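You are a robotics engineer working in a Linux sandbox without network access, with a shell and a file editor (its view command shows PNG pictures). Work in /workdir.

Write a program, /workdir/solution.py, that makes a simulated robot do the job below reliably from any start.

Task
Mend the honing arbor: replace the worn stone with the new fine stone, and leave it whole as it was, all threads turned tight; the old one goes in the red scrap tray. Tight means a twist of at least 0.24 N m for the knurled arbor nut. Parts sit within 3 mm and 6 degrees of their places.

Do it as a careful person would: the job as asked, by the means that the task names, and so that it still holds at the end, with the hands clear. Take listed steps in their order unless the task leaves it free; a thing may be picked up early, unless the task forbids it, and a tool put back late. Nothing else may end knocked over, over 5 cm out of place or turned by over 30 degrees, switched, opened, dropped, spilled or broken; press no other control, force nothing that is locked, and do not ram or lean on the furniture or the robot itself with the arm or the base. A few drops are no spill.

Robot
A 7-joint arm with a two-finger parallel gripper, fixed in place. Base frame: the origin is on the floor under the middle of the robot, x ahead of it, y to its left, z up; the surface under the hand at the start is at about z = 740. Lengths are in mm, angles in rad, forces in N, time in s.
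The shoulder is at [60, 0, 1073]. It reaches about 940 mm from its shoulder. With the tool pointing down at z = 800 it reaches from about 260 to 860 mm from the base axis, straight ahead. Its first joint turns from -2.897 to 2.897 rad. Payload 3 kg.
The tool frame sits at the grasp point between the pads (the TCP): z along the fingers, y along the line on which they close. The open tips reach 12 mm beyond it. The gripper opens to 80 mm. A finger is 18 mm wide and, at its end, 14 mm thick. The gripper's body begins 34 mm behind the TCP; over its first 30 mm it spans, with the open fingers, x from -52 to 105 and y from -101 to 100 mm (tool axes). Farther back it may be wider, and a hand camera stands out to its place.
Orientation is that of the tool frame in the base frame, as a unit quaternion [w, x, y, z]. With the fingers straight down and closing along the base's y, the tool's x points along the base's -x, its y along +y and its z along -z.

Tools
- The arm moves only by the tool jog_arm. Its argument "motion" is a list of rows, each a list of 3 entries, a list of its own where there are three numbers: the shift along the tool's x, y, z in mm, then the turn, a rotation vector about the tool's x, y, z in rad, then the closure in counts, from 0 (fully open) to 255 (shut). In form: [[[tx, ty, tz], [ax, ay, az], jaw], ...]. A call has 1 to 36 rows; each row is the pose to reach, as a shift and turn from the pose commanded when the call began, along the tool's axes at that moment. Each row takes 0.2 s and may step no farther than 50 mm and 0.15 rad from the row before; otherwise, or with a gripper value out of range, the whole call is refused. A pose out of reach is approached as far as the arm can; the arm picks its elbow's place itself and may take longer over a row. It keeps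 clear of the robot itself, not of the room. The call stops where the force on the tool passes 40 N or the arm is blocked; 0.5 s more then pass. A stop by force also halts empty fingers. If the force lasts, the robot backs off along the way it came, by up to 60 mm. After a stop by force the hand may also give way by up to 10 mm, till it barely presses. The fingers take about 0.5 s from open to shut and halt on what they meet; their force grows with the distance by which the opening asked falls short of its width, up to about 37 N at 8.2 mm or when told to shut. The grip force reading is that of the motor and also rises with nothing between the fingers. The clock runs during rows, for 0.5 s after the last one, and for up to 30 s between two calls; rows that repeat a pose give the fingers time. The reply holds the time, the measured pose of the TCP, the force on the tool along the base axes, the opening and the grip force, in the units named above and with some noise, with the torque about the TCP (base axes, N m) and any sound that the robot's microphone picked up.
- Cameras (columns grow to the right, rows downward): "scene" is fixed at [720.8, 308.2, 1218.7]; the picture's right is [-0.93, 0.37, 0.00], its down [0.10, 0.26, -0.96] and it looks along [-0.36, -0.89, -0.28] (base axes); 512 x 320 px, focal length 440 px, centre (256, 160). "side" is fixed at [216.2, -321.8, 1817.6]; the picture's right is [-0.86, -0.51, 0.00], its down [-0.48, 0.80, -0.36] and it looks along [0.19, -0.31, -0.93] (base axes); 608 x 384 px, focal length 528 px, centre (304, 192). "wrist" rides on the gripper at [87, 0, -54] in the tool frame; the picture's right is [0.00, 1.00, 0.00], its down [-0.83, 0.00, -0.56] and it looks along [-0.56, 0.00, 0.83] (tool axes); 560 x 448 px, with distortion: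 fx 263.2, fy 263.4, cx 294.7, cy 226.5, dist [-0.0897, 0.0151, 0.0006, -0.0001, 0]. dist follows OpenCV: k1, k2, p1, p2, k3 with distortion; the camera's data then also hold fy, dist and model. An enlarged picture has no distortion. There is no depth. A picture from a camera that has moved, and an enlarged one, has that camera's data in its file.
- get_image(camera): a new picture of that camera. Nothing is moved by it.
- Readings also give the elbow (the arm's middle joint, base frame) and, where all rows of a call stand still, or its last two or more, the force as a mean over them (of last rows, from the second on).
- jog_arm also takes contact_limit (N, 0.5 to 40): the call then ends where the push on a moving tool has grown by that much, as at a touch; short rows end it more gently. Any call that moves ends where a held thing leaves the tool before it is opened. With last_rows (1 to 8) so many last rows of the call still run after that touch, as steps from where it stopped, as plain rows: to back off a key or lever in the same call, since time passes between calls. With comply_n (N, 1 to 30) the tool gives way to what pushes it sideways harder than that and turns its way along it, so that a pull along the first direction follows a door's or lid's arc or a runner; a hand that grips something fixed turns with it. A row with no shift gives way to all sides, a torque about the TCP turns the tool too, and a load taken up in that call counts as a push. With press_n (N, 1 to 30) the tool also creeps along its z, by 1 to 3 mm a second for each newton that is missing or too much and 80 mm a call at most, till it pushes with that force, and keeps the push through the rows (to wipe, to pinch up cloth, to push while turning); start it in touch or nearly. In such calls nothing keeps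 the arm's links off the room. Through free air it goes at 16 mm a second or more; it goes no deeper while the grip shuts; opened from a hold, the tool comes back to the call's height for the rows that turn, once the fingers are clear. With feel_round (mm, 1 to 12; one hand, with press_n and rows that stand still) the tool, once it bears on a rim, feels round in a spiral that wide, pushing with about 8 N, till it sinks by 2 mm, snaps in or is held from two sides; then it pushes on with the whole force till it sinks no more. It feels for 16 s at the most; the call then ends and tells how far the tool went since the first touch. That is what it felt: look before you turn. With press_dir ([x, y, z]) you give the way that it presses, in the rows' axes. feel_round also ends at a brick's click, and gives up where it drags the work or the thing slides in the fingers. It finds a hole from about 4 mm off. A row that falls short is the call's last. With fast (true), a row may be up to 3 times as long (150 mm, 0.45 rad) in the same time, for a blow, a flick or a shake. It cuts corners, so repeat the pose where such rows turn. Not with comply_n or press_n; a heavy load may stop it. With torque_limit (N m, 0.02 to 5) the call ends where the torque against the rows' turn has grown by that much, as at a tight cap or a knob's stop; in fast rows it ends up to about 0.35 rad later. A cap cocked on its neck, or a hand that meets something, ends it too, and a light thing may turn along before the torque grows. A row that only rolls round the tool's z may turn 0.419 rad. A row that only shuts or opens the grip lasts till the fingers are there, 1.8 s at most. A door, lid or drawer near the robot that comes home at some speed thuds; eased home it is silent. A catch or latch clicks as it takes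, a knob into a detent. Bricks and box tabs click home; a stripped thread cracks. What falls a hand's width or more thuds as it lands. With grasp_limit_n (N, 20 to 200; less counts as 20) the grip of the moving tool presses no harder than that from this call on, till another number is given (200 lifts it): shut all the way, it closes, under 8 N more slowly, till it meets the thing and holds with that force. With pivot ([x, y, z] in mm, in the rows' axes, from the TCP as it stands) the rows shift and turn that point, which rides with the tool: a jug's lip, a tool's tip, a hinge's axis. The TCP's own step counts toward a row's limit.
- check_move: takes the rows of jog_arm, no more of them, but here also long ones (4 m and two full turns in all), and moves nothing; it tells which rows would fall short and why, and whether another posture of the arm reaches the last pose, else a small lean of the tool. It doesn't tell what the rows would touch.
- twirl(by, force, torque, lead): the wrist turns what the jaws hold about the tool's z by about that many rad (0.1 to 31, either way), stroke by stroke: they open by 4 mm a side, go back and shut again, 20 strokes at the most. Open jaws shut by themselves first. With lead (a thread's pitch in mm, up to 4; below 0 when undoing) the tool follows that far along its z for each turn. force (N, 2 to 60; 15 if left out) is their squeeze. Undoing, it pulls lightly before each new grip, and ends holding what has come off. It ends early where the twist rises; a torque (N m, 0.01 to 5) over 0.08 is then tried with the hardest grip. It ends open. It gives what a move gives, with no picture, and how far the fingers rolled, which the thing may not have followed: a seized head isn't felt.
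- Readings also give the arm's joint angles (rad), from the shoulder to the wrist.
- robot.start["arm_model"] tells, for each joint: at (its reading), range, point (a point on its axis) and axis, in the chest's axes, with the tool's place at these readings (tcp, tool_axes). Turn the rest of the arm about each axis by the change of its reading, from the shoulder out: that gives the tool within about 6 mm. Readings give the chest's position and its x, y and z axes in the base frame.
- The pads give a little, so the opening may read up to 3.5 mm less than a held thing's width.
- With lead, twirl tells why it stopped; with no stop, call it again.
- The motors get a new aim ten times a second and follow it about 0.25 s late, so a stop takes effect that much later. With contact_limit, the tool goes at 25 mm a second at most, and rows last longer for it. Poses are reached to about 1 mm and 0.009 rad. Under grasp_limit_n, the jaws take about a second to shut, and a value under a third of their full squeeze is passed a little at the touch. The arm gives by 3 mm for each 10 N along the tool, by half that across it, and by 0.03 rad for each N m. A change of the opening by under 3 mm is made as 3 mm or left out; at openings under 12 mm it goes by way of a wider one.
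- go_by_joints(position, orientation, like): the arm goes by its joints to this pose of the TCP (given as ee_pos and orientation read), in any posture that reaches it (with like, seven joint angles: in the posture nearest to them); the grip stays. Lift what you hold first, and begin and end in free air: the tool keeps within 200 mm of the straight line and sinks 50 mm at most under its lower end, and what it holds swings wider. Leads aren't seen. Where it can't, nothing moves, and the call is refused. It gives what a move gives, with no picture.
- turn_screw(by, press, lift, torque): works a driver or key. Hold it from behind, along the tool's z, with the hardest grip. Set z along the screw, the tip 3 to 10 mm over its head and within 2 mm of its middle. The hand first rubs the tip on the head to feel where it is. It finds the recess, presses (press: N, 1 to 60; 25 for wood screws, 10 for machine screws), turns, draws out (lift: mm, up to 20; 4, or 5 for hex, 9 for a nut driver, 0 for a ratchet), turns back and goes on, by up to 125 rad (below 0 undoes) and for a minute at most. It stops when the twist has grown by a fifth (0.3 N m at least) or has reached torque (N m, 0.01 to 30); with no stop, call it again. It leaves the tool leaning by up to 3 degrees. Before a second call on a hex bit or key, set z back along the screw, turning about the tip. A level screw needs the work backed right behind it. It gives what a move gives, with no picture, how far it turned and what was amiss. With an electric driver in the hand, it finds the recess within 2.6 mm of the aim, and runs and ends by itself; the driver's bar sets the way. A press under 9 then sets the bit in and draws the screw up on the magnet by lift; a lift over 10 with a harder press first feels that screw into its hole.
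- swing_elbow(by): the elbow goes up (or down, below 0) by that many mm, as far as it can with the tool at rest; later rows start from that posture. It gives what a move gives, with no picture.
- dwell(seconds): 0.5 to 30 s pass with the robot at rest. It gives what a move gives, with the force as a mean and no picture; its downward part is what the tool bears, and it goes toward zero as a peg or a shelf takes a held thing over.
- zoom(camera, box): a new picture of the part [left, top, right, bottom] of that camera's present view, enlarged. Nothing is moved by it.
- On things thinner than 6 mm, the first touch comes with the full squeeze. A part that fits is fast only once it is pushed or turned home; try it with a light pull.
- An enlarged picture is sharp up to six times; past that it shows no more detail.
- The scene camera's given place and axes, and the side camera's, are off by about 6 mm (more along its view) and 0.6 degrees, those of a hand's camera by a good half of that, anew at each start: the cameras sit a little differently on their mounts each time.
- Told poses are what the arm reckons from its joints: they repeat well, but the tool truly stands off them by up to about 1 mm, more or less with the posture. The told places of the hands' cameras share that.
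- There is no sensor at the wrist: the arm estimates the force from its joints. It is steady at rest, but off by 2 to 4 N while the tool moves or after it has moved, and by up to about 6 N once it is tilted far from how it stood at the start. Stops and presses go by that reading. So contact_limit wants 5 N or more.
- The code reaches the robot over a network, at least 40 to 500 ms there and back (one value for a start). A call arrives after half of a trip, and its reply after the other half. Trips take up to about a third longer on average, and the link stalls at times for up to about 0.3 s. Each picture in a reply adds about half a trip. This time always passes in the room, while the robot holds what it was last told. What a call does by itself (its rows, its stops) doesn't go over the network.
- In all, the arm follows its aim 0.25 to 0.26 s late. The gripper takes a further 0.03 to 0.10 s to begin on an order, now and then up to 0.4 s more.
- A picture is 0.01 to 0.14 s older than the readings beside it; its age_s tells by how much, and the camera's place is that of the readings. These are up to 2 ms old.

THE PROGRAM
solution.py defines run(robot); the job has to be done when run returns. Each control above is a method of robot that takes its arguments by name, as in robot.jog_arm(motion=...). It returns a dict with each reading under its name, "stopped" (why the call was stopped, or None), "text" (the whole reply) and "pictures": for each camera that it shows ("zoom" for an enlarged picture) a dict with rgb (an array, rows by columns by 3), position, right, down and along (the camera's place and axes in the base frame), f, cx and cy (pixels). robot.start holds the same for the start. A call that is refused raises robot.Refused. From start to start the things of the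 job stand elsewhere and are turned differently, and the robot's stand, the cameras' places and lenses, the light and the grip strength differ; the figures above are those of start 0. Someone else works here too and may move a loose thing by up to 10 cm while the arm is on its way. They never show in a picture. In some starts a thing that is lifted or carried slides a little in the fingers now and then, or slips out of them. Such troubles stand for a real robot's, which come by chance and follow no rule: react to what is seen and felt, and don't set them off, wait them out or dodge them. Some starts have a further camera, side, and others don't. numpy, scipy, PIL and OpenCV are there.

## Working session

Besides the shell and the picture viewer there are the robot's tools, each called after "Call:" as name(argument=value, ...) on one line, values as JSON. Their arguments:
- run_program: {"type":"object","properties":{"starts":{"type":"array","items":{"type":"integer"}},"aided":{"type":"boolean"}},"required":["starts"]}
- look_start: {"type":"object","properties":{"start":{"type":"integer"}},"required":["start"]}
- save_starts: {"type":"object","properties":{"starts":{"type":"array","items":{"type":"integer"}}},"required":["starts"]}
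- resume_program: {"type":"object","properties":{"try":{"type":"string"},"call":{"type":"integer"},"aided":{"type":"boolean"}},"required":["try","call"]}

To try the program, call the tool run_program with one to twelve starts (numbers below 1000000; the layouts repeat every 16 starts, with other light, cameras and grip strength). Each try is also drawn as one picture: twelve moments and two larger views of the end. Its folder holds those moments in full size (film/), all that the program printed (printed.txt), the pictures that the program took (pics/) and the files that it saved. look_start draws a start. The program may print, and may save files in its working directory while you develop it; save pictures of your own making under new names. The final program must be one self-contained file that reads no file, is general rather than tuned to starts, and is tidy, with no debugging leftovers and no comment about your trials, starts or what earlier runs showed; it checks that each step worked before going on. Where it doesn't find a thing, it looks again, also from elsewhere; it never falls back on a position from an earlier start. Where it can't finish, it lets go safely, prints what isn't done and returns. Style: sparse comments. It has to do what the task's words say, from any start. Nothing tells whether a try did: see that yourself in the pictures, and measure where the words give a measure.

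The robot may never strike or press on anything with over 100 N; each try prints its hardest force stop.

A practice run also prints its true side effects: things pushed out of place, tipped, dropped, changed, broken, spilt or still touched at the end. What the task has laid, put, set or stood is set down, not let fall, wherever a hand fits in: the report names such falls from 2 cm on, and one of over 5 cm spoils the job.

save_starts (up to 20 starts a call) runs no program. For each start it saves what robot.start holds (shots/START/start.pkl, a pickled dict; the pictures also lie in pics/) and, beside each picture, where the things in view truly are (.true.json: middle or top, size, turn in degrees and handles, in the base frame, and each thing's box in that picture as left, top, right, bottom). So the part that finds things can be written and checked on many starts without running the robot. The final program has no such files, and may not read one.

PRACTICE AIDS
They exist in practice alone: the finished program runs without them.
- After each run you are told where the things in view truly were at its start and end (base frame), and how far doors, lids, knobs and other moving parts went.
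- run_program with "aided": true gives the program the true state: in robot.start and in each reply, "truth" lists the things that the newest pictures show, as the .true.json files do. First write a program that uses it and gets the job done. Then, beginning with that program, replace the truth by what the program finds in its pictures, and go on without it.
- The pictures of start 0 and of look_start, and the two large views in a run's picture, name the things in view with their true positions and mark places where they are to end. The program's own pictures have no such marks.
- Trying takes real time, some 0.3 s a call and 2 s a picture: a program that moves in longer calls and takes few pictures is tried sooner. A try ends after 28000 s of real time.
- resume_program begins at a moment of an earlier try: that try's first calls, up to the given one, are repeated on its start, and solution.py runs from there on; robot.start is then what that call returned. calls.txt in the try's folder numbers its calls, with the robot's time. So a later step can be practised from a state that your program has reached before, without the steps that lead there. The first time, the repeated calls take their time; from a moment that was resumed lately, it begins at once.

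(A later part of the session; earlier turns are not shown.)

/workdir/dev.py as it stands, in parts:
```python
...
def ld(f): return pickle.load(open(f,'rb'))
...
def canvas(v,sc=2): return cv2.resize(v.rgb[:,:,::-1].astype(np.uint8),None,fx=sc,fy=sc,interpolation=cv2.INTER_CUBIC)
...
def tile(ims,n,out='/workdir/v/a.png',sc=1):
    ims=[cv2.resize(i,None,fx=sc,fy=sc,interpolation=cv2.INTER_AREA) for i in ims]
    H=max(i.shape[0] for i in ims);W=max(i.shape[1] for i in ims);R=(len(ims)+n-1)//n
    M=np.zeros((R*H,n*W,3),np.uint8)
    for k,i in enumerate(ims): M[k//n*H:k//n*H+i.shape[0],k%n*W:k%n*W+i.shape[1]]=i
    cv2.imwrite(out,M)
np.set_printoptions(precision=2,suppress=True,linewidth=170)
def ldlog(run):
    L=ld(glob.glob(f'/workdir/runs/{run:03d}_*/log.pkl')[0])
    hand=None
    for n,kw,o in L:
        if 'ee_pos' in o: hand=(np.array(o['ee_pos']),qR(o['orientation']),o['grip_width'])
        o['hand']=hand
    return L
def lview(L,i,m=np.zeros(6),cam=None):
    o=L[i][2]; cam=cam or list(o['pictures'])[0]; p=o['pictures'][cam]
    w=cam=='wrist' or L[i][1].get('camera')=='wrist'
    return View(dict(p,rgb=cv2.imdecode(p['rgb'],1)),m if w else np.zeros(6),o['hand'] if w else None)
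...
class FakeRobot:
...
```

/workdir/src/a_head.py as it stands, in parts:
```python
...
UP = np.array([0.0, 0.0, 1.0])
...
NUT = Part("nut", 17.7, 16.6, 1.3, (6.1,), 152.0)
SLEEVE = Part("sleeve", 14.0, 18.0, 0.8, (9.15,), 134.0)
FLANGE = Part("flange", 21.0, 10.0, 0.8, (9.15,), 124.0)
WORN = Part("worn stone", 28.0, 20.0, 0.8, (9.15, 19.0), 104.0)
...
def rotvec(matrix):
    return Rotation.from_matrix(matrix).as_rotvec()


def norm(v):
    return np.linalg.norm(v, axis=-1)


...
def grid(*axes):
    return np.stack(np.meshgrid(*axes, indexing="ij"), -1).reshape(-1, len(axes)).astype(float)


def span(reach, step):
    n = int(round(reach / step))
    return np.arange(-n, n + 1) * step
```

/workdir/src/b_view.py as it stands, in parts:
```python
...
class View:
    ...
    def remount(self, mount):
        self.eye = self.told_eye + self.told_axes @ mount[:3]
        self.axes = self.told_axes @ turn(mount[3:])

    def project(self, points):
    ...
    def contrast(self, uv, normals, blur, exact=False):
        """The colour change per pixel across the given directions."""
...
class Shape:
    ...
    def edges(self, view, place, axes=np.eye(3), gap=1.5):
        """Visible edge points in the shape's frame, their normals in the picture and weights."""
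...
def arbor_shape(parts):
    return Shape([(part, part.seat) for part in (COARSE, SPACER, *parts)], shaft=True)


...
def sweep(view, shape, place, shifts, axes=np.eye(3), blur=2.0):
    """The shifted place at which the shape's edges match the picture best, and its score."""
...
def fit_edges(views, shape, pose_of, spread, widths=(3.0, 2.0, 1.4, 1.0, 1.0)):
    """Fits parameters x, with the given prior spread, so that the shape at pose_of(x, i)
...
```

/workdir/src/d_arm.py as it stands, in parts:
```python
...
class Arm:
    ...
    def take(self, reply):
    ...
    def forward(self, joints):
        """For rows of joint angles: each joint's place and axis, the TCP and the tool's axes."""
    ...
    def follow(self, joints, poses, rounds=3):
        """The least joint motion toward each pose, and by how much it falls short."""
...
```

Call:
run_program(starts=[1,2,3,4,5,7,9,10,12,14,15,16], aided=true)

```text
start 1: the program ran to its end; ended at 34 s after 20 calls; force stops 0; side effects: none; picture: runs/008_start1/film.png
truly, at the start (base frame, mm): wheel flange middle [636.0, 424.0, 805.0], turned -45.0 degrees; coarse stone middle [636.0, 424.0, 820.0], turned -45.0 degrees; brass spacer ring middle [636.0, 424.0, 837.0], turned -45.0 degrees; fine stone middle [781.0, 376.0, 750.0], turned -109.0 degrees; wheel flange middle [636.0, 424.0, 869.0], turned -45.0 degrees; clamping sleeve middle [636.0, 424.0, 883.0], turned -45.0 degrees; knurled arbor nut middle [636.0, 424.0, 900.0], turned -45.0 degrees; worn stone middle [636.0, 424.0, 854.0], turned -45.0 degrees; red scrap tray inside top [544.0, 622.0, 744.0], turned -45.0 degrees
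truly, at the end (base frame, mm): wheel flange middle [636.0, 424.0, 805.0], turned -45.0 degrees; coarse stone middle [636.0, 424.0, 820.0], turned -45.0 degrees; brass spacer ring middle [636.0, 424.0, 837.0], turned -45.0 degrees; fine stone middle [781.0, 376.0, 750.0], turned -109.0 degrees; wheel flange middle [636.0, 424.0, 869.0], turned -45.0 degrees; clamping sleeve middle [636.0, 424.0, 883.0], turned -45.0 degrees; knurled arbor nut middle [636.0, 424.0, 900.0], turned -45.0 degrees; worn stone middle [636.0, 424.0, 854.0], turned -45.0 degrees; red scrap tray inside top [544.0, 622.0, 744.0], turned -45.0 degrees; scrap tray middle [544.0, 622.0, 755.0], turned -45.0 degrees; leaflet middle [819.0, 734.0, 873.0], turned -37.0 degrees
[19] [638.41 427.44 740.  ] [638.  427.4 921.4] [-0.1  0.1  3.8]

start 2: the program ran to its end; ended at 36 s after 20 calls; force stops 0; side effects: none; picture: runs/008_start2/film.png
truly, at the start (base frame, mm): wheel flange middle [495.0, 566.0, 805.0], turned -45.0 degrees; coarse stone middle [495.0, 566.0, 820.0], turned -45.0 degrees; brass spacer ring middle [495.0, 566.0, 837.0], turned -45.0 degrees; fine stone middle [594.0, 648.0, 750.0], turned 111.0 degrees; wheel flange middle [495.0, 566.0, 869.0], turned -45.0 degrees; clamping sleeve middle [495.0, 566.0, 883.0], turned -45.0 degrees; knurled arbor nut middle [495.0, 566.0, 900.0], turned -45.0 degrees; worn stone middle [495.0, 566.0, 854.0], turned -45.0 degrees; red scrap tray inside top [403.0, 764.0, 744.0], turned -45.0 degrees
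truly, at the end (base frame, mm): wheel flange middle [495.0, 566.0, 805.0], turned -45.0 degrees; coarse stone middle [495.0, 566.0, 820.0], turned -45.0 degrees; brass spacer ring middle [495.0, 566.0, 837.0], turned -45.0 degrees; fine stone middle [594.0, 648.0, 750.0], turned 111.0 degrees; wheel flange middle [495.0, 566.0, 869.0], turned -45.0 degrees; clamping sleeve middle [495.0, 566.0, 883.0], turned -45.0 degrees; knurled arbor nut middle [495.0, 566.0, 900.0], turned -45.0 degrees; worn stone middle [495.0, 566.0, 854.0], turned -45.0 degrees; red scrap tray inside top [403.0, 764.0, 744.0], turned -45.0 degrees; scrap tray middle [403.0, 764.0, 755.0], turned -45.0 degrees; leaflet middle [782.0, 754.0, 873.0], turned -34.0 degrees
[19] [498.95 569.79 740.  ] [499.1 569.8 921.2] [ 0.8 -1.   0.3]

start 3: the program ran to its end; ended at 34 s after 20 calls; force stops 0; side effects: none; picture: runs/008_start3/film.png
truly, at the start (base frame, mm): wheel flange middle [636.0, 424.0, 805.0], turned -45.0 degrees; coarse stone middle [636.0, 424.0, 820.0], turned -45.0 degrees; brass spacer ring middle [636.0, 424.0, 837.0], turned -45.0 degrees; fine stone middle [504.0, 436.0, 750.0], turned -127.0 degrees; wheel flange middle [636.0, 424.0, 869.0], turned -45.0 degrees; clamping sleeve middle [636.0, 424.0, 883.0], turned -45.0 degrees; knurled arbor nut middle [636.0, 424.0, 900.0], turned -45.0 degrees; worn stone middle [636.0, 424.0, 854.0], turned -45.0 degrees; red scrap tray inside top [544.0, 622.0, 744.0], turned -45.0 degrees
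truly, at the end (base frame, mm): wheel flange middle [636.0, 424.0, 805.0], turned -45.0 degrees; coarse stone middle [636.0, 424.0, 820.0], turned -45.0 degrees; brass spacer ring middle [636.0, 424.0, 837.0], turned -45.0 degrees; fine stone middle [504.0, 436.0, 750.0], turned -127.0 degrees; wheel flange middle [636.0, 424.0, 869.0], turned -45.0 degrees; clamping sleeve middle [636.0, 424.0, 883.0], turned -45.0 degrees; knurled arbor nut middle [636.0, 424.0, 900.0], turned -45.0 degrees; worn stone middle [636.0, 424.0, 854.0], turned -45.0 degrees; red scrap tray inside top [544.0, 622.0, 744.0], turned -45.0 degrees; scrap tray middle [544.0, 622.0, 755.0], turned -45.0 degrees; leaflet middle [788.0, 760.0, 873.0], turned -58.0 degrees
[19] [641.   428.83 740.  ] [640.5 429.5 921.1] [-1.9  0.6  0.7]

start 4: the program ran to its end; ended at 33 s after 20 calls; force stops 0; side effects: none; picture: runs/008_start4/film.png
truly, at the start (base frame, mm): coarse stone middle [636.0, 495.0, 820.0], turned -45.0 degrees; brass spacer ring middle [636.0, 495.0, 837.0], turned -45.0 degrees; fine stone middle [716.0, 373.0, 750.0], turned 100.0 degrees; wheel flange middle [636.0, 495.0, 869.0], turned -45.0 degrees; clamping sleeve middle [636.0, 495.0, 883.0], turned -45.0 degrees; knurled arbor nut middle [636.0, 495.0, 900.0], turned -45.0 degrees; worn stone middle [636.0, 495.0, 854.0], turned -45.0 degrees; red scrap tray inside top [544.0, 693.0, 744.0], turned -45.0 degrees
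truly, at the end (base frame, mm): coarse stone middle [636.0, 495.0, 820.0], turned -45.0 degrees; brass spacer ring middle [636.0, 495.0, 837.0], turned -45.0 degrees; fine stone middle [716.0, 373.0, 750.0], turned 100.0 degrees; wheel flange middle [636.0, 495.0, 869.0], turned -45.0 degrees; clamping sleeve middle [636.0, 495.0, 883.0], turned -45.0 degrees; knurled arbor nut middle [636.0, 495.0, 900.0], turned -45.0 degrees; worn stone middle [636.0, 495.0, 854.0], turned -45.0 degrees; red scrap tray inside top [544.0, 693.0, 744.0], turned -45.0 degrees; scrap tray middle [544.0, 693.0, 755.0], turned -45.0 degrees; leaflet middle [795.0, 788.0, 873.0], turned -32.0 degrees
[19] [642.95 499.92 740.  ] [642.9 500.2 920.1] [-2.2  0.9  3. ]

start 5: the program ran to its end; ended at 35 s after 20 calls; force stops 0; side effects: none; picture: runs/008_start5/film.png
truly, at the start (base frame, mm): wheel flange middle [200.0, 700.0, 805.0], turned 0.0 degrees; coarse stone middle [200.0, 700.0, 820.0], turned 0.0 degrees; brass spacer ring middle [200.0, 700.0, 837.0], turned 0.0 degrees; fine stone middle [336.0, 643.0, 750.0], turned -33.0 degrees; wheel flange middle [200.0, 700.0, 869.0], turned 0.0 degrees; clamping sleeve middle [200.0, 700.0, 883.0], turned 0.0 degrees; knurled arbor nut middle [200.0, 700.0, 900.0], turned 0.0 degrees; worn stone middle [200.0, 700.0, 854.0], turned 0.0 degrees; red scrap tray inside top [-5.0, 775.0, 744.0], turned 0.0 degrees; scrap tray middle [-5.0, 775.0, 755.0], turned 0.0 degrees
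truly, at the end (base frame, mm): wheel flange middle [200.0, 700.0, 805.0], turned 0.0 degrees; coarse stone middle [200.0, 700.0, 820.0], turned 0.0 degrees; brass spacer ring middle [200.0, 700.0, 837.0], turned 0.0 degrees; fine stone middle [336.0, 643.0, 750.0], turned -33.0 degrees; wheel flange middle [200.0, 700.0, 869.0], turned 0.0 degrees; clamping sleeve middle [200.0, 700.0, 883.0], turned 0.0 degrees; knurled arbor nut middle [200.0, 700.0, 900.0], turned 0.0 degrees; worn stone middle [200.0, 700.0, 854.0], turned 0.0 degrees; red scrap tray inside top [-5.0, 775.0, 744.0], turned 0.0 degrees; scrap tray middle [-5.0, 775.0, 755.0], turned 0.0 degrees; leaflet middle [273.0, 1008.0, 873.0], turned 0.0 degrees
[19] [201.61 709.09 740.  ] [201.9 709.  921.2] [-0.1 -0.1  2.2]

start 7: the program ran to its end; ended at 37 s after 20 calls; force stops 0; side effects: none; picture: runs/008_start7/film.png
truly, at the start (base frame, mm): coarse stone middle [750.0, -100.0, 820.0], turned -90.0 degrees; brass spacer ring middle [750.0, -100.0, 837.0], turned -90.0 degrees; fine stone middle [652.0, -98.0, 750.0], turned -88.0 degrees; wheel flange middle [750.0, -100.0, 869.0], turned -90.0 degrees; clamping sleeve middle [750.0, -100.0, 883.0], turned -90.0 degrees; knurled arbor nut middle [750.0, -100.0, 900.0], turned -90.0 degrees; worn stone middle [750.0, -100.0, 854.0], turned -90.0 degrees; red scrap tray inside top [825.0, 105.0, 744.0], turned -90.0 degrees
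truly, at the end (base frame, mm): coarse stone middle [750.0, -100.0, 820.0], turned -90.0 degrees; brass spacer ring middle [750.0, -100.0, 837.0], turned -90.0 degrees; fine stone middle [652.0, -98.0, 750.0], turned -88.0 degrees; wheel flange middle [750.0, -100.0, 869.0], turned -90.0 degrees; clamping sleeve middle [750.0, -100.0, 883.0], turned -90.0 degrees; knurled arbor nut middle [750.0, -100.0, 900.0], turned -90.0 degrees; worn stone middle [750.0, -100.0, 854.0], turned -90.0 degrees; red scrap tray inside top [825.0, 105.0, 744.0], turned -90.0 degrees; scrap tray middle [825.0, 105.0, 755.0], turned -90.0 degrees; leaflet middle [1119.0, -149.0, 873.0], turned -99.0 degrees
[19] [761.79 -96.53 740.  ] [762.1 -96.5 920.8] [-1.7 -1.1  1.9]

start 9: the program ran to its end; ended at 43 s after 20 calls; force stops 0; side effects: none; picture: runs/008_start9/film.png
truly, at the start (base frame, mm): wheel flange middle [636.0, 424.0, 805.0], turned -45.0 degrees; coarse stone middle [636.0, 424.0, 820.0], turned -45.0 degrees; brass spacer ring middle [636.0, 424.0, 837.0], turned -45.0 degrees; fine stone middle [726.0, 475.0, 750.0], turned 40.0 degrees; wheel flange middle [636.0, 424.0, 869.0], turned -45.0 degrees; clamping sleeve middle [636.0, 424.0, 883.0], turned -45.0 degrees; knurled arbor nut middle [636.0, 424.0, 900.0], turned -45.0 degrees; worn stone middle [636.0, 424.0, 854.0], turned -45.0 degrees; red scrap tray inside top [544.0, 622.0, 744.0], turned -45.0 degrees
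truly, at the end (base frame, mm): wheel flange middle [636.0, 424.0, 805.0], turned -45.0 degrees; coarse stone middle [636.0, 424.0, 820.0], turned -45.0 degrees; brass spacer ring middle [636.0, 424.0, 837.0], turned -45.0 degrees; fine stone middle [726.0, 475.0, 750.0], turned 40.0 degrees; wheel flange middle [636.0, 424.0, 869.0], turned -45.0 degrees; clamping sleeve middle [636.0, 424.0, 883.0], turned -45.0 degrees; knurled arbor nut middle [636.0, 424.0, 900.0], turned -45.0 degrees; worn stone middle [636.0, 424.0, 854.0], turned -45.0 degrees; red scrap tray inside top [544.0, 622.0, 744.0], turned -45.0 degrees; scrap tray middle [544.0, 622.0, 755.0], turned -45.0 degrees; leaflet middle [828.0, 772.0, 873.0], turned -52.0 degrees
[19] [639.  421.6 740. ] [638.6 421.6 920.8] [ 0.3 -0.2  2.1]

start 10: the program ran to its end; ended at 34 s after 20 calls; force stops 0; side effects: none; picture: runs/008_start10/film.png
truly, at the start (base frame, mm): wheel flange middle [353.0, -636.0, 805.0], turned -135.0 degrees; coarse stone middle [353.0, -636.0, 820.0], turned -135.0 degrees; brass spacer ring middle [353.0, -636.0, 837.0], turned -135.0 degrees; fine stone middle [222.0, -853.0, 750.0], turned -137.0 degrees; wheel flange middle [353.0, -636.0, 869.0], turned -135.0 degrees; clamping sleeve middle [353.0, -636.0, 883.0], turned -135.0 degrees; knurled arbor nut middle [353.0, -636.0, 900.0], turned -135.0 degrees; worn stone middle [353.0, -636.0, 854.0], turned -135.0 degrees; red scrap tray inside top [551.0, -545.0, 744.0], turned -135.0 degrees
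truly, at the end (base frame, mm): wheel flange middle [353.0, -636.0, 805.0], turned -135.0 degrees; coarse stone middle [353.0, -636.0, 820.0], turned -135.0 degrees; brass spacer ring middle [353.0, -636.0, 837.0], turned -135.0 degrees; fine stone middle [222.0, -853.0, 750.0], turned -137.0 degrees; wheel flange middle [353.0, -636.0, 869.0], turned -135.0 degrees; clamping sleeve middle [353.0, -636.0, 883.0], turned -135.0 degrees; knurled arbor nut middle [353.0, -636.0, 900.0], turned -135.0 degrees; worn stone middle [353.0, -636.0, 854.0], turned -135.0 degrees; red scrap tray inside top [551.0, -545.0, 744.0], turned -135.0 degrees; scrap tray middle [551.0, -545.0, 755.0], turned -135.0 degrees; leaflet middle [531.0, -852.0, 873.0], turned -140.0 degrees
[19] [ 359.84 -638.08  740.  ] [ 359.6 -638.   921. ] [-0.2  1.4  0.7]

start 12: the program ran to its end; ended at 33 s after 20 calls; force stops 0; side effects: none; picture: runs/008_start12/film.png
truly, at the start (base frame, mm): wheel flange middle [700.0, -100.0, 805.0], turned -90.0 degrees; coarse stone middle [700.0, -100.0, 820.0], turned -90.0 degrees; brass spacer ring middle [700.0, -100.0, 837.0], turned -90.0 degrees; fine stone middle [805.0, -236.0, 750.0], turned 126.0 degrees; wheel flange middle [700.0, -100.0, 869.0], turned -90.0 degrees; clamping sleeve middle [700.0, -100.0, 883.0], turned -90.0 degrees; knurled arbor nut middle [700.0, -100.0, 900.0], turned -90.0 degrees; worn stone middle [700.0, -100.0, 854.0], turned -90.0 degrees; red scrap tray inside top [775.0, 105.0, 744.0], turned -90.0 degrees
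truly, at the end (base frame, mm): wheel flange middle [700.0, -100.0, 805.0], turned -90.0 degrees; coarse stone middle [700.0, -100.0, 820.0], turned -90.0 degrees; brass spacer ring middle [700.0, -100.0, 837.0], turned -90.0 degrees; fine stone middle [805.0, -236.0, 750.0], turned 126.0 degrees; wheel flange middle [700.0, -100.0, 869.0], turned -90.0 degrees; clamping sleeve middle [700.0, -100.0, 883.0], turned -90.0 degrees; knurled arbor nut middle [700.0, -100.0, 900.0], turned -90.0 degrees; worn stone middle [700.0, -100.0, 854.0], turned -90.0 degrees; red scrap tray inside top [775.0, 105.0, 744.0], turned -90.0 degrees; scrap tray middle [775.0, 105.0, 755.0], turned -90.0 degrees; leaflet middle [1026.0, -158.0, 873.0], turned -104.0 degrees
[19] [711.31 -98.28 740.  ] [710.7 -98.3 921. ] [ 0.1 -0.3  0.9]

start 14: the program ran to its end; ended at 31 s after 20 calls; force stops 0; side effects: none; picture: runs/008_start14/film.png
truly, at the start (base frame, mm): wheel flange middle [636.0, 424.0, 805.0], turned -45.0 degrees; coarse stone middle [636.0, 424.0, 820.0], turned -45.0 degrees; brass spacer ring middle [636.0, 424.0, 837.0], turned -45.0 degrees; fine stone middle [823.0, 451.0, 750.0], turned 117.0 degrees; wheel flange middle [636.0, 424.0, 869.0], turned -45.0 degrees; clamping sleeve middle [636.0, 424.0, 883.0], turned -45.0 degrees; knurled arbor nut middle [636.0, 424.0, 900.0], turned -45.0 degrees; worn stone middle [636.0, 424.0, 854.0], turned -45.0 degrees; red scrap tray inside top [544.0, 622.0, 744.0], turned -45.0 degrees
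truly, at the end (base frame, mm): wheel flange middle [636.0, 424.0, 805.0], turned -45.0 degrees; coarse stone middle [636.0, 424.0, 820.0], turned -45.0 degrees; brass spacer ring middle [636.0, 424.0, 837.0], turned -45.0 degrees; fine stone middle [823.0, 451.0, 750.0], turned 117.0 degrees; wheel flange middle [636.0, 424.0, 869.0], turned -45.0 degrees; clamping sleeve middle [636.0, 424.0, 883.0], turned -45.0 degrees; knurled arbor nut middle [636.0, 424.0, 900.0], turned -45.0 degrees; worn stone middle [636.0, 424.0, 854.0], turned -45.0 degrees; red scrap tray inside top [544.0, 622.0, 744.0], turned -45.0 degrees; scrap tray middle [544.0, 622.0, 755.0], turned -45.0 degrees; leaflet middle [897.0, 677.0, 873.0], turned -37.0 degrees
[19] [640.87 425.33 740.  ] [640.6 425.2 922. ] [-1.7 -1.3  1.9]

start 15: the program ran to its end; ended at 42 s after 20 calls; force stops 0; side effects: none; picture: runs/008_start15/film.png
truly, at the start (base frame, mm): wheel flange middle [750.0, -100.0, 805.0], turned -90.0 degrees; coarse stone middle [750.0, -100.0, 820.0], turned -90.0 degrees; brass spacer ring middle [750.0, -100.0, 837.0], turned -90.0 degrees; fine stone middle [846.0, -152.0, 750.0], turned -60.0 degrees; wheel flange middle [750.0, -100.0, 869.0], turned -90.0 degrees; clamping sleeve middle [750.0, -100.0, 883.0], turned -90.0 degrees; knurled arbor nut middle [750.0, -100.0, 900.0], turned -90.0 degrees; worn stone middle [750.0, -100.0, 854.0], turned -90.0 degrees; red scrap tray inside top [825.0, 105.0, 744.0], turned -90.0 degrees
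truly, at the end (base frame, mm): wheel flange middle [750.0, -100.0, 805.0], turned -90.0 degrees; coarse stone middle [750.0, -100.0, 820.0], turned -90.0 degrees; brass spacer ring middle [750.0, -100.0, 837.0], turned -90.0 degrees; fine stone middle [846.0, -152.0, 750.0], turned -60.0 degrees; wheel flange middle [750.0, -100.0, 869.0], turned -90.0 degrees; clamping sleeve middle [750.0, -100.0, 883.0], turned -90.0 degrees; knurled arbor nut middle [750.0, -100.0, 900.0], turned -90.0 degrees; worn stone middle [750.0, -100.0, 854.0], turned -90.0 degrees; red scrap tray inside top [825.0, 105.0, 744.0], turned -90.0 degrees; scrap tray middle [825.0, 105.0, 755.0], turned -90.0 degrees; leaflet middle [1065.0, -111.0, 873.0], turned -100.0 degrees
[19] [751.65 -96.53 740.  ] [751.4 -96.8 921. ] [0.4 0.1 1.6]

start 16: the program ran to its end; ended at 36 s after 20 calls; force stops 0; side effects: none; picture: runs/008_start16/film.png
truly, at the start (base frame, mm): wheel flange middle [353.0, -636.0, 805.0], turned -135.0 degrees; coarse stone middle [353.0, -636.0, 820.0], turned -135.0 degrees; brass spacer ring middle [353.0, -636.0, 837.0], turned -135.0 degrees; fine stone middle [459.0, -704.0, 750.0], turned 122.0 degrees; wheel flange middle [353.0, -636.0, 869.0], turned -135.0 degrees; clamping sleeve middle [353.0, -636.0, 883.0], turned -135.0 degrees; knurled arbor nut middle [353.0, -636.0, 900.0], turned -135.0 degrees; worn stone middle [353.0, -636.0, 854.0], turned -135.0 degrees; red scrap tray inside top [551.0, -545.0, 744.0], turned -135.0 degrees
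truly, at the end (base frame, mm): wheel flange middle [353.0, -636.0, 805.0], turned -135.0 degrees; coarse stone middle [353.0, -636.0, 820.0], turned -135.0 degrees; brass spacer ring middle [353.0, -636.0, 837.0], turned -135.0 degrees; fine stone middle [459.0, -704.0, 750.0], turned 122.0 degrees; wheel flange middle [353.0, -636.0, 869.0], turned -135.0 degrees; clamping sleeve middle [353.0, -636.0, 883.0], turned -135.0 degrees; knurled arbor nut middle [353.0, -636.0, 900.0], turned -135.0 degrees; worn stone middle [353.0, -636.0, 854.0], turned -135.0 degrees; red scrap tray inside top [551.0, -545.0, 744.0], turned -135.0 degrees; scrap tray middle [551.0, -545.0, 755.0], turned -135.0 degrees; leaflet middle [588.0, -827.0, 873.0], turned -127.0 degrees
[19] [ 360.18 -649.15  740.  ] [ 360.3 -649.2  921.2] [0.7 0.3 1.7]
```

```bash
cd /workdir; python3 - <<'E'
s=open('dev.py').read()
s=s.replace("def ldlog(run):\n    L=ld(glob.glob(f'/workdir/runs/{run:03d}_*/log.pkl')[0])","def ldlog(run,s='*'):\n    L=ld(glob.glob(f'/workdir/runs/{run:03d}_start{s}/log.pkl')[0])")
s+='''
S8=[1,2,3,4,5,7,9,10,12,14,15,16]
CARD={1:(819,734,-37),2:(782,754,-34),3:(788,760,-58),4:(795,788,-32),5:(273,1008,0),7:(1119,-149,-99),9:(828,772,-52),10:(531,-852,-140),12:(1026,-158,-104),14:(897,677,-37),15:(1065,-111,-100),0:(588,-827,-127)}
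'''
open('dev.py','w').write(s)
E
cat > t3.py <<'E'
from dev import *
ims=[]
for s in (2,5,14):
    L=ldlog(8,s)
    for i in (2,5,7): ims.append(canvas(lview(L,i),1))
    ims.append(canvas(lview(L,12),1))
print([(i,l[0]) for i,l in enumerate(L)])
tile(ims,4,sc=0.75)
for s in (2,14):
    L=ldlog(8,s); arm=Arm(FakeRobot(L[0][2])); q=arm.joints[None]; 
    for n,kw,o in L[1:]:
        if n=='jog_arm':
            p0=arm.pose; q=arm.joints[None]; arm.take(o)
            for p in np.linspace(p0,arm.pose,12)[1:]: q,e=arm.follow(q,p[None])
            print(arm.pose,arm.joints,q[0]-arm.joints,e,norm(arm.forward(arm.joints[None])[2]-arm.tcp))
        elif s==2:
            p=list(o['pictures'].values())[0]; print('      cam',(p['position']-arm.tcp)@arm.axes)
E
python3 t3.py
```

```text
[(0, 'start'), (1, 'jog_arm'), (2, 'get_image'), (3, 'zoom'), (4, 'jog_arm'), (5, 'get_image'), (6, 'jog_arm'), (7, 'get_image'), (8, 'zoom'), (9, 'jog_arm'), (10, 'zoom'), (11, 'jog_arm'), (12, 'zoom'), (13, 'jog_arm'), (14, 'zoom'), (15, 'jog_arm'), (16, 'zoom'), (17, 'jog_arm'), (18, 'jog_arm'), (19, 'jog_arm'), (20, 'jog_arm')]
[ 381.9   415.2  1079.7    -3.14    0.  ] [ 1.34 -0.08 -0.42  2.13 -0.04  1.09  0.02] [ 0.04 -0.   -0.04  0.   -0.   -0.    0.  ] [0.] [1.08]
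      cam [ 86.19  -0.65 -53.69]
      cam [ 86.37  -0.41 -53.69]
[ 499.2  568.6 1080.4   -1.6   -0. ] [ 1.12  0.58 -0.29  1.24  0.17  1.34 -1.62] [ 0.   -0.   -0.01  0.    0.   -0.   -0.  ] [0.] [0.97]
      cam [ 87.26  -0.37 -53.36]
[ 498.7   570.   1080.8     0.      0.56] [ 0.94  0.29 -0.03  1.86  0.02  0.43 -3.16] [ 0.02  0.   -0.02  0.    0.01 -0.   -0.01] [0.] [0.21]
      cam [ 87.16   1.26 -53.02]
      cam [ 87.18   1.2  -52.89]
[499.2 570.3 955.5  -0.    0. ] [ 0.95  0.64 -0.04  1.44  0.03  1.06 -3.15] [-0.01 -0.    0.01  0.   -0.01 -0.    0.  ] [0.] [0.53]
      cam [ 87.32   0.68 -52.41]
[499.4  569.6  954.3   -1.57  -0.  ] [ 1.16  0.67 -0.32  1.42  0.23  1.09 -1.69] [-0.01 -0.01  0.02  0.01 -0.01 -0.01  0.  ] [0.] [1.11]
      cam [ 86.95  -0.81 -53.77]
[497.8  569.7  954.6   -4.71   0.  ] [ 1.51  0.83 -0.84  1.41  0.64  1.18  1.25] [-0.01 -0.    0.01 -0.   -0.01  0.    0.01] [0.] [0.75]
      cam [ 85.5    0.9  -53.49]
[499.5  569.9  955.5   -3.14  -0.  ] [ 1.35  0.73 -0.59  1.42  0.42  1.12 -0.23] [-0.   -0.    0.    0.    0.01  0.   -0.  ] [0.] [0.49]
      cam [ 86.08  -0.41 -53.4 ]
[499.6  569.8  955.4   -3.14  -0.  ] [ 1.35  0.73 -0.59  1.42  0.43  1.12 -0.22] [-0. -0.  0.  0.  0.  0. -0.] [0.] [0.52]
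[498.7  569.4  930.3   -3.14   0.  ] [ 1.34  0.76 -0.57  1.44  0.44  1.07 -0.23] [ 0.01  0.   -0.01  0.    0.    0.   -0.  ] [0.] [1.26]
[499.1  569.8  921.2   -3.14   0.  ] [ 1.33  0.77 -0.56  1.44  0.45  1.06 -0.23] [ 0.01  0.   -0.01  0.   -0.   -0.   -0.  ] [0.] [1.54]
[498.6  570.1  953.8   -3.15  -0.  ] [ 1.34  0.73 -0.57  1.43  0.41  1.11 -0.21] [ 0.01  0.   -0.01 -0.    0.01  0.   -0.  ] [0.] [0.44]
[ 485.8   313.5  1080.2    -3.14    0.  ] [ 0.47 -0.06  0.16  2.12  0.01  1.09 -0.01] [ 0.01  0.   -0.01  0.    0.    0.   -0.  ] [0.] [0.99]
[ 640.8   424.7  1080.5    -1.6    -0.01] [ 0.44  0.58  0.27  1.23 -0.15  1.35 -1.47] [ 0.01 -0.01 -0.02  0.01  0.01 -0.01 -0.  ] [0.] [1.2]
[ 640.5   425.5  1080.      0.      0.56] [ 0.14  0.34  0.53  1.85 -0.34  0.45 -2.92] [ 0.01 -0.   -0.01  0.    0.02 -0.   -0.01] [0.] [0.74]
[641.   424.5  953.9    0.    -0.01] [ 0.29  0.7   0.46  1.42 -0.32  1.1  -2.97] [-0.01  0.01  0.02 -0.   -0.02  0.    0.01] [0.] [0.74]
[640.6  425.6  955.2   -1.57  -0.  ] [ 0.47  0.66  0.21  1.43 -0.14  1.07 -1.49] [ 0.01 -0.   -0.02  0.    0.01 -0.   -0.01] [0.] [0.65]
[641.   425.9  955.3   -4.71  -0.01] [ 0.87  0.67 -0.32  1.43  0.22  1.08  1.46] [ 0.    0.   -0.   -0.    0.    0.01 -0.  ] [0.] [0.15]
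[641.5  424.6  954.7   -3.14   0.  ] [ 0.68  0.65 -0.06  1.43  0.05  1.06 -0.03] [-0.01 -0.    0.01 -0.   -0.01  0.    0.01] [0.] [1.]
[641.4  424.7  954.9   -3.14   0.  ] [ 0.68  0.65 -0.06  1.43  0.05  1.06 -0.03] [ 0.  0. -0. -0. -0.  0.  0.] [0.] [0.41]
[640.4  425.9  930.9   -3.14   0.  ] [ 0.68  0.68 -0.06  1.45  0.04  1.02 -0.02] [ 0.    0.   -0.    0.    0.01  0.   -0.  ] [0.] [1.19]
[640.6  425.2  922.    -3.14  -0.  ] [ 0.68  0.68 -0.06  1.46  0.05  1.   -0.03] [ 0. -0. -0.  0. -0. -0.  0.] [0.] [1.37]
[640.4  425.3  955.1   -3.15  -0.  ] [ 0.68  0.64 -0.06  1.44  0.04  1.06 -0.01] [ 0.  0. -0. -0.  0.  0. -0.] [0.] [1.46]
```

View /workdir/v/a.png

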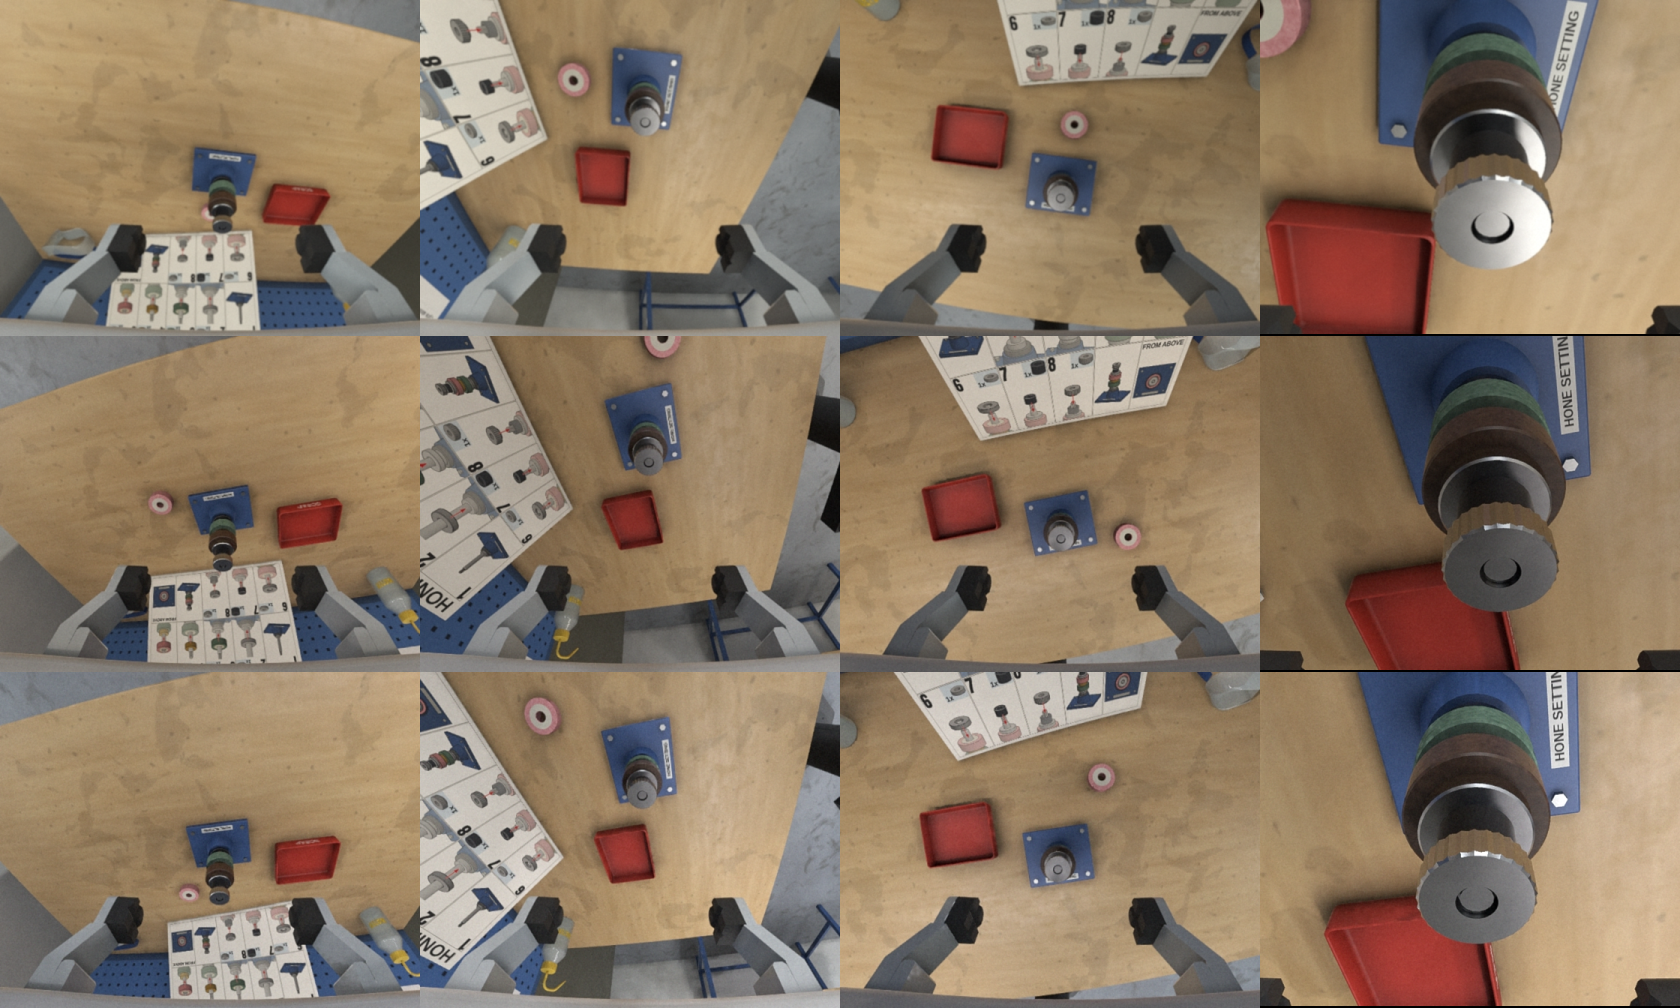

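```bash
cd /workdir && cat > t4.py <<'E'
from dev import *
for s in (2,14,4):
    L=ldlog(8,s)
    for i,(n,kw,o) in enumerate(L):
        if o['pictures']:
            p=o['pictures'].get('wrist') or o['pictures']['zoom']; t,R,_=o['hand']
            A=np.column_stack([p[k] for k in ('right','down','along')])
            A0=np.array([[0,1,0],[-.8268,0,-.5625],[-.5625,0,.8268]]).T
            print(s,i,t,p['position']-t-A@A0.T@[86.6,0,-53.5],1000*rotvec(A@A0.T@R.T),p['age_s'])
E
python3 t4.py
```

```text
2 0 [ 281.8  395.  1121.5] [ 0.71  0.42 -0.08] [ 0.44 -0.22  1.08] 0.081
2 2 [ 381.9  415.2 1079.7] [0.86 0.03 0.41] [ 2.33 -1.02 -0.57] 0.068
2 3 [ 381.9  415.2 1079.7] [ 0.68 -0.03  0.44] [ 2.51 -1.52 -1.92] 0.076
2 5 [ 499.2  568.6 1080.4] [ 0.9  -0.02 -0.21] [ 0.67 -1.7  -1.14] 0.073
2 7 [ 498.7  570.  1080.8] [ 1.38 -0.11 -0.13] [ 0.65  0.34 -0.96] 0.084
2 8 [ 498.7  570.  1080.8] [ 1.31 -0.01 -0.21] [ 0.29  0.68 -1.96] 0.071
2 10 [499.2 570.3 955.5] [ 0.99  0.1  -1.03] [-0.75  0.13  0.33] 0.07
2 12 [499.4 569.6 954.3] [0.69 0.3  0.24] [ 0.47 -0.69  2.23] 0.09
2 14 [497.8 569.7 954.6] [1.62 0.27 0.02] [ 0.88 -1.14  2.66] 0.09
2 16 [499.5 569.9 955.5] [ 0.79  0.11 -0.01] [ 0.26 -1.17 -1.26] 0.097
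14 0 [ 433.1  132.6 1089.1] [-1.28  0.08 -0.08] [-0.61  1.67 -1.02] 0.082
14 2 [ 485.8  313.5 1080.2] [-1.28  0.28 -0.39] [ 1.26  2.01 -0.44] 0.094
14 3 [ 485.8  313.5 1080.2] [-1.14 -0.2  -0.56] [ 3.31  1.79 -3.04] 0.098
14 5 [ 640.8  424.7 1080.5] [-0.04 -0.14 -0.38] [-0.01 -0.73 -1.6 ] 0.067
14 7 [ 640.5  425.5 1080. ] [-0.87 -0.14  0.01] [-0.9   0.31 -2.16] 0.069
14 8 [ 640.5  425.5 1080. ] [-0.84 -0.1  -0.17] [-0.86  0.8  -3.  ] 0.076
14 10 [641.  424.5 953.9] [-1.31  0.22  0.19] [ 0.06 -0.94 -2.37] 0.091
14 12 [640.6 425.6 955.2] [-0.97  0.19  0.44] [-0.11 -0.86 -0.71] 0.093
14 14 [641.  425.9 955.3] [-1.53  0.33 -0.28] [ 0.76  1.79 -0.54] 0.097
14 16 [641.5 424.6 954.7] [-1.2   0.25  0.11] [-0.05 -0.98 -1.37] 0.076
4 0 [ 233.9  508.5 1182.9] [ 0.09 -0.92 -0.12] [ 0.34  0.22 -0.31] 0.027
4 2 [ 499.4  375.3 1080. ] [-0.09 -0.86  0.02] [-1.56 -0.21 -0.87] 0.03
4 3 [ 499.4  375.3 1080. ] [-0.19 -0.85  0.15] [-1.99 -0.93 -1.94] 0.02
4 5 [ 643.8  499.1 1080.5] [-0.16 -0.33 -0.35] [-0.92 -0.42  0.96] 0.023
4 7 [ 642.4  500.6 1079.3] [ 0.48 -1.16 -0.06] [-0.69 -0.16 -1.17] 0.028
4 8 [ 642.4  500.6 1079.3] [ 0.71 -1.34 -0.14] [-0.77  0.32 -2.23] 0.049
4 10 [642.9 499.4 954.9] [-0.21 -0.92 -0.31] [-0.46  0.36 -0.26] 0.04
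4 12 [642.5 499.8 955.2] [-0.17 -0.63  0.23] [1.15 0.31 0.58] 0.02
4 14 [643.3 499.9 955.1] [ 0.27 -0.56  0.28] [ 1.9   0.72 -0.6 ] 0.035
4 16 [642.9 499.3 955.1] [ 0.01 -0.98  0.32] [-0.49 -0.54 -1.53] 0.05
```

```bash
cd /workdir && cat >> src/c_find.py <<'E'
def calibrate(views, foot):
    """The wrist camera's mount and the arbor's foot, from views of the whole arbor from several sides."""
    shape = arbor_shape([WORN, FLANGE, SLEEVE, NUT])
    spread = np.array([4.0] * 3 + [0.007] * 3 + [20, 20, 0.05])
    rows, seen = [np.diag(1 / spread)], [np.zeros(9)]
    for view in views:
        view.remount(np.zeros(6))
        ray = foot + UP * NUT.seat - view.eye
        frame = np.array([view.axes[:, 0], np.cross(ray, view.axes[:, 0]), ray])
        frame /= norm(frame)[:, None]
        place, _ = sweep(view, shape, foot, grid(span(21, 1.5), span(21, 1.5), span(12, 6)) @ frame, blur=3.0)
        place, _ = sweep(view, shape, place, grid(span(2, 0.4), span(2, 0.4), span(8, 2)) @ frame)
        effect = np.hstack([-view.axes, -np.cross(view.axes.T, ray).T, np.eye(3)])
        weight = frame / np.array([[0.7], [0.7], [4.0]])
        rows.append(weight @ effect)
        seen.append(weight @ (place - foot))
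    rough = np.linalg.lstsq(np.vstack(rows), np.concatenate(seen), rcond=None)[0]

    def pose_of(x, i):
        views[i].remount(rough[:6] + x[:6])
        return foot + rough[6:] + x[6:9] + x[9 + 3 * i:12 + 3 * i], np.eye(3)

    x, found = fit_edges(views, shape, pose_of, [*spread, *[0.2] * 3 * len(views)],
                         widths=(4, 3, 3, 2, 2, 1.4, 1, 1))
    return rough[:6] + x[:6], foot + rough[6:] + x[6:9], found


E
cat > t5.py <<'E'
from dev import *
import time
acc={}; M={}
D=grid(span(1.5,.1),span(1.5,.1))
sh=arbor_shape([WORN,FLANGE,SLEEVE,NUT]); rings=list(sh.rings); sh.walls=[]
for s in S8:
    L=ldlog(8,s); views=[lview(L,i) for i in (3,8,10,12,14,16)]
    t=time.time()
    tcp=L[19][2]['hand'][0]; foot=tcp-UP*181
    m,f,found=calibrate(views,foot); M[s]=(m,f)
    dl=np.mean([v.told_eye-v.hand[0] for v in views[2:]],0)
    print(s,m[:3],np.degrees(m[3:]),f,(f-dl)[:2],found,round(time.time()-t,1))
    for k,r in enumerate(rings):
        sh.rings=[r]
        for v in views[1:]:
            P,N,W=sh.edges(v,f,gap=2)
            if len(P)<4: continue
            Q=f+P+D[:,None,:1]*(P*[1,1,0]/r[0])+D[:,None,1:]*UP
            a=acc.setdefault(k,[0,0]); a[0]=a[0]+v.contrast(v.project(Q),N,1.0,True).clip(0,12).sum(1); a[1]+=len(P)
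for k,(a,n) in sorted(acc.items()):
    A=a.reshape(31,31)
    print(np.array(rings[k]),n,D[a.argmax()],round(a.max()/n,2),round(a[len(D)//2]/n,2),'dr only',round((A[:,15].argmax()-15)/10,1))
pickle.dump(M,open('v/M8.pkl','wb'))
E
python3 t5.py
```

```text
1 [0.55 0.09 0.86] [-0.37 -0.22 -0.19] [635.62 423.94 740.41] [636.52 424.29] [0.73 0.52 0.64 0.63 0.63 0.65] 3.5
2 [0.08 2.46 2.75] [ 0.13 -0.07 -0.09] [496.15 565.76 740.21] [495.13 565.76] [0.65 0.49 0.56 0.57 0.57 0.61] 3.3
3 [ 0.43  3.1  -0.96] [ 0.24 -0.25 -0.08] [637.09 425.24 740.11] [636.59 424.67] [0.71 0.54 0.6  0.63 0.61 0.65] 3.1
4 [-1.49 -0.75 -2.01] [ 0.37  0.16 -0.04] [636.07 493.88 739.1 ] [635.99 494.68] [0.71 0.5  0.58 0.63 0.62 0.66] 3.2
5 [-0.36 -2.36 -3.09] [-0.05  0.07 -0.02] [199.4  699.44 740.2 ] [200.03 700.34] [0.71 0.51 0.61 0.62 0.61 0.63] 3.2
7 [-4.72 -2.84 -0.88] [-0.19  0.15  0.2 ] [751.79 -98.92 739.82] [751.27 -99.25] [0.72 0.53 0.6  0.63 0.63 0.66] 3.3
9 [2.21 3.15 1.68] [-0.07  0.09 -0.05] [635.77 423.01 739.8 ] [636.55 422.61] [0.68 0.48 0.58 0.57 0.57 0.61] 3.3
10 [-3.24  1.18  3.26] [-0.22 -0.1   0.05] [ 354.18 -635.61  740.01] [ 353.71 -636.21] [0.74 0.54 0.66 0.64 0.65 0.65] 3.4
12 [-2.88 -2.84  0.87] [0.15 0.25 0.15] [699.87 -97.94 740.  ] [699.87 -98.99] [0.72 0.55 0.61 0.63 0.63 0.66] 3.2
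14 [2.8  0.76 0.79] [-0.19 -0.02 -0.2 ] [635.42 424.26 741.  ] [636.57 424.16] [0.71 0.53 0.63 0.61 0.61 0.64] 3.2
15 [-2.41  1.06  0.91] [-0.39 -0.01 -0.06] [750.26 -98.5  740.  ] [750.09 -99.33] [0.71 0.51 0.61 0.62 0.63 0.64] 3.2
16 [ 0.14 -1.02 -0.18] [ 0.4  -0.11 -0.27] [ 353.7 -637.2  740.2] [ 353.2 -636.7] [0.69 0.52 0.6  0.62 0.6  0.64] 3.3
[27.2 90.   1. ] 1863 [-0.1  0.4] 9.72 8.98 dr only -0.2
[28.  89.2  0.4] 2224 [-0.8  1.5] 9.47 6.04 dr only -1.2
[28.  70.8  0.5] 2156 [-0.1  0. ] 10.22 10.15 dr only -0.1
[ 27.2 124.    1. ] 3757 [ 0.7 -0.9] 9.34 8.55 dr only 0.1
[ 28.  123.2   0.4] 3922 [-0.1 -0.2] 9.36 9.24 dr only -0.1
[ 28.  104.8   0.5] 2156 [0.  0.3] 8.18 8.08 dr only -0.1
[ 20.2 134.    1. ] 2271 [ 0.7 -1.3] 11.81 10.34 dr only 0.9
[ 21.  133.2   0.4] 2435 [-0.1 -0.4] 11.8 11.67 dr only -0.1
[ 21.  124.8   0.5] 1752 [-0.2 -0.3] 6.16 5.91 dr only -0.1
[ 14.  134.8   0.5] 986 [-0.4 -1.1] 6.0 5.78 dr only 0.0
[ 16.4 168.6   1. ] 3060 [ 0.5 -0.1] 9.95 5.64 dr only 0.5
[ 17.7 167.3   0.4] 3300 [-0.8  1.2] 9.96 9.3 dr only -0.1
[ 17.7 153.3   0.5] 1541 [-0.9  1.5] 8.76 4.44 dr only -1.5
[  6.1 168.6   1. ] 1140 [ 0.2 -0.2] 10.24 9.84 dr only 0.3
```

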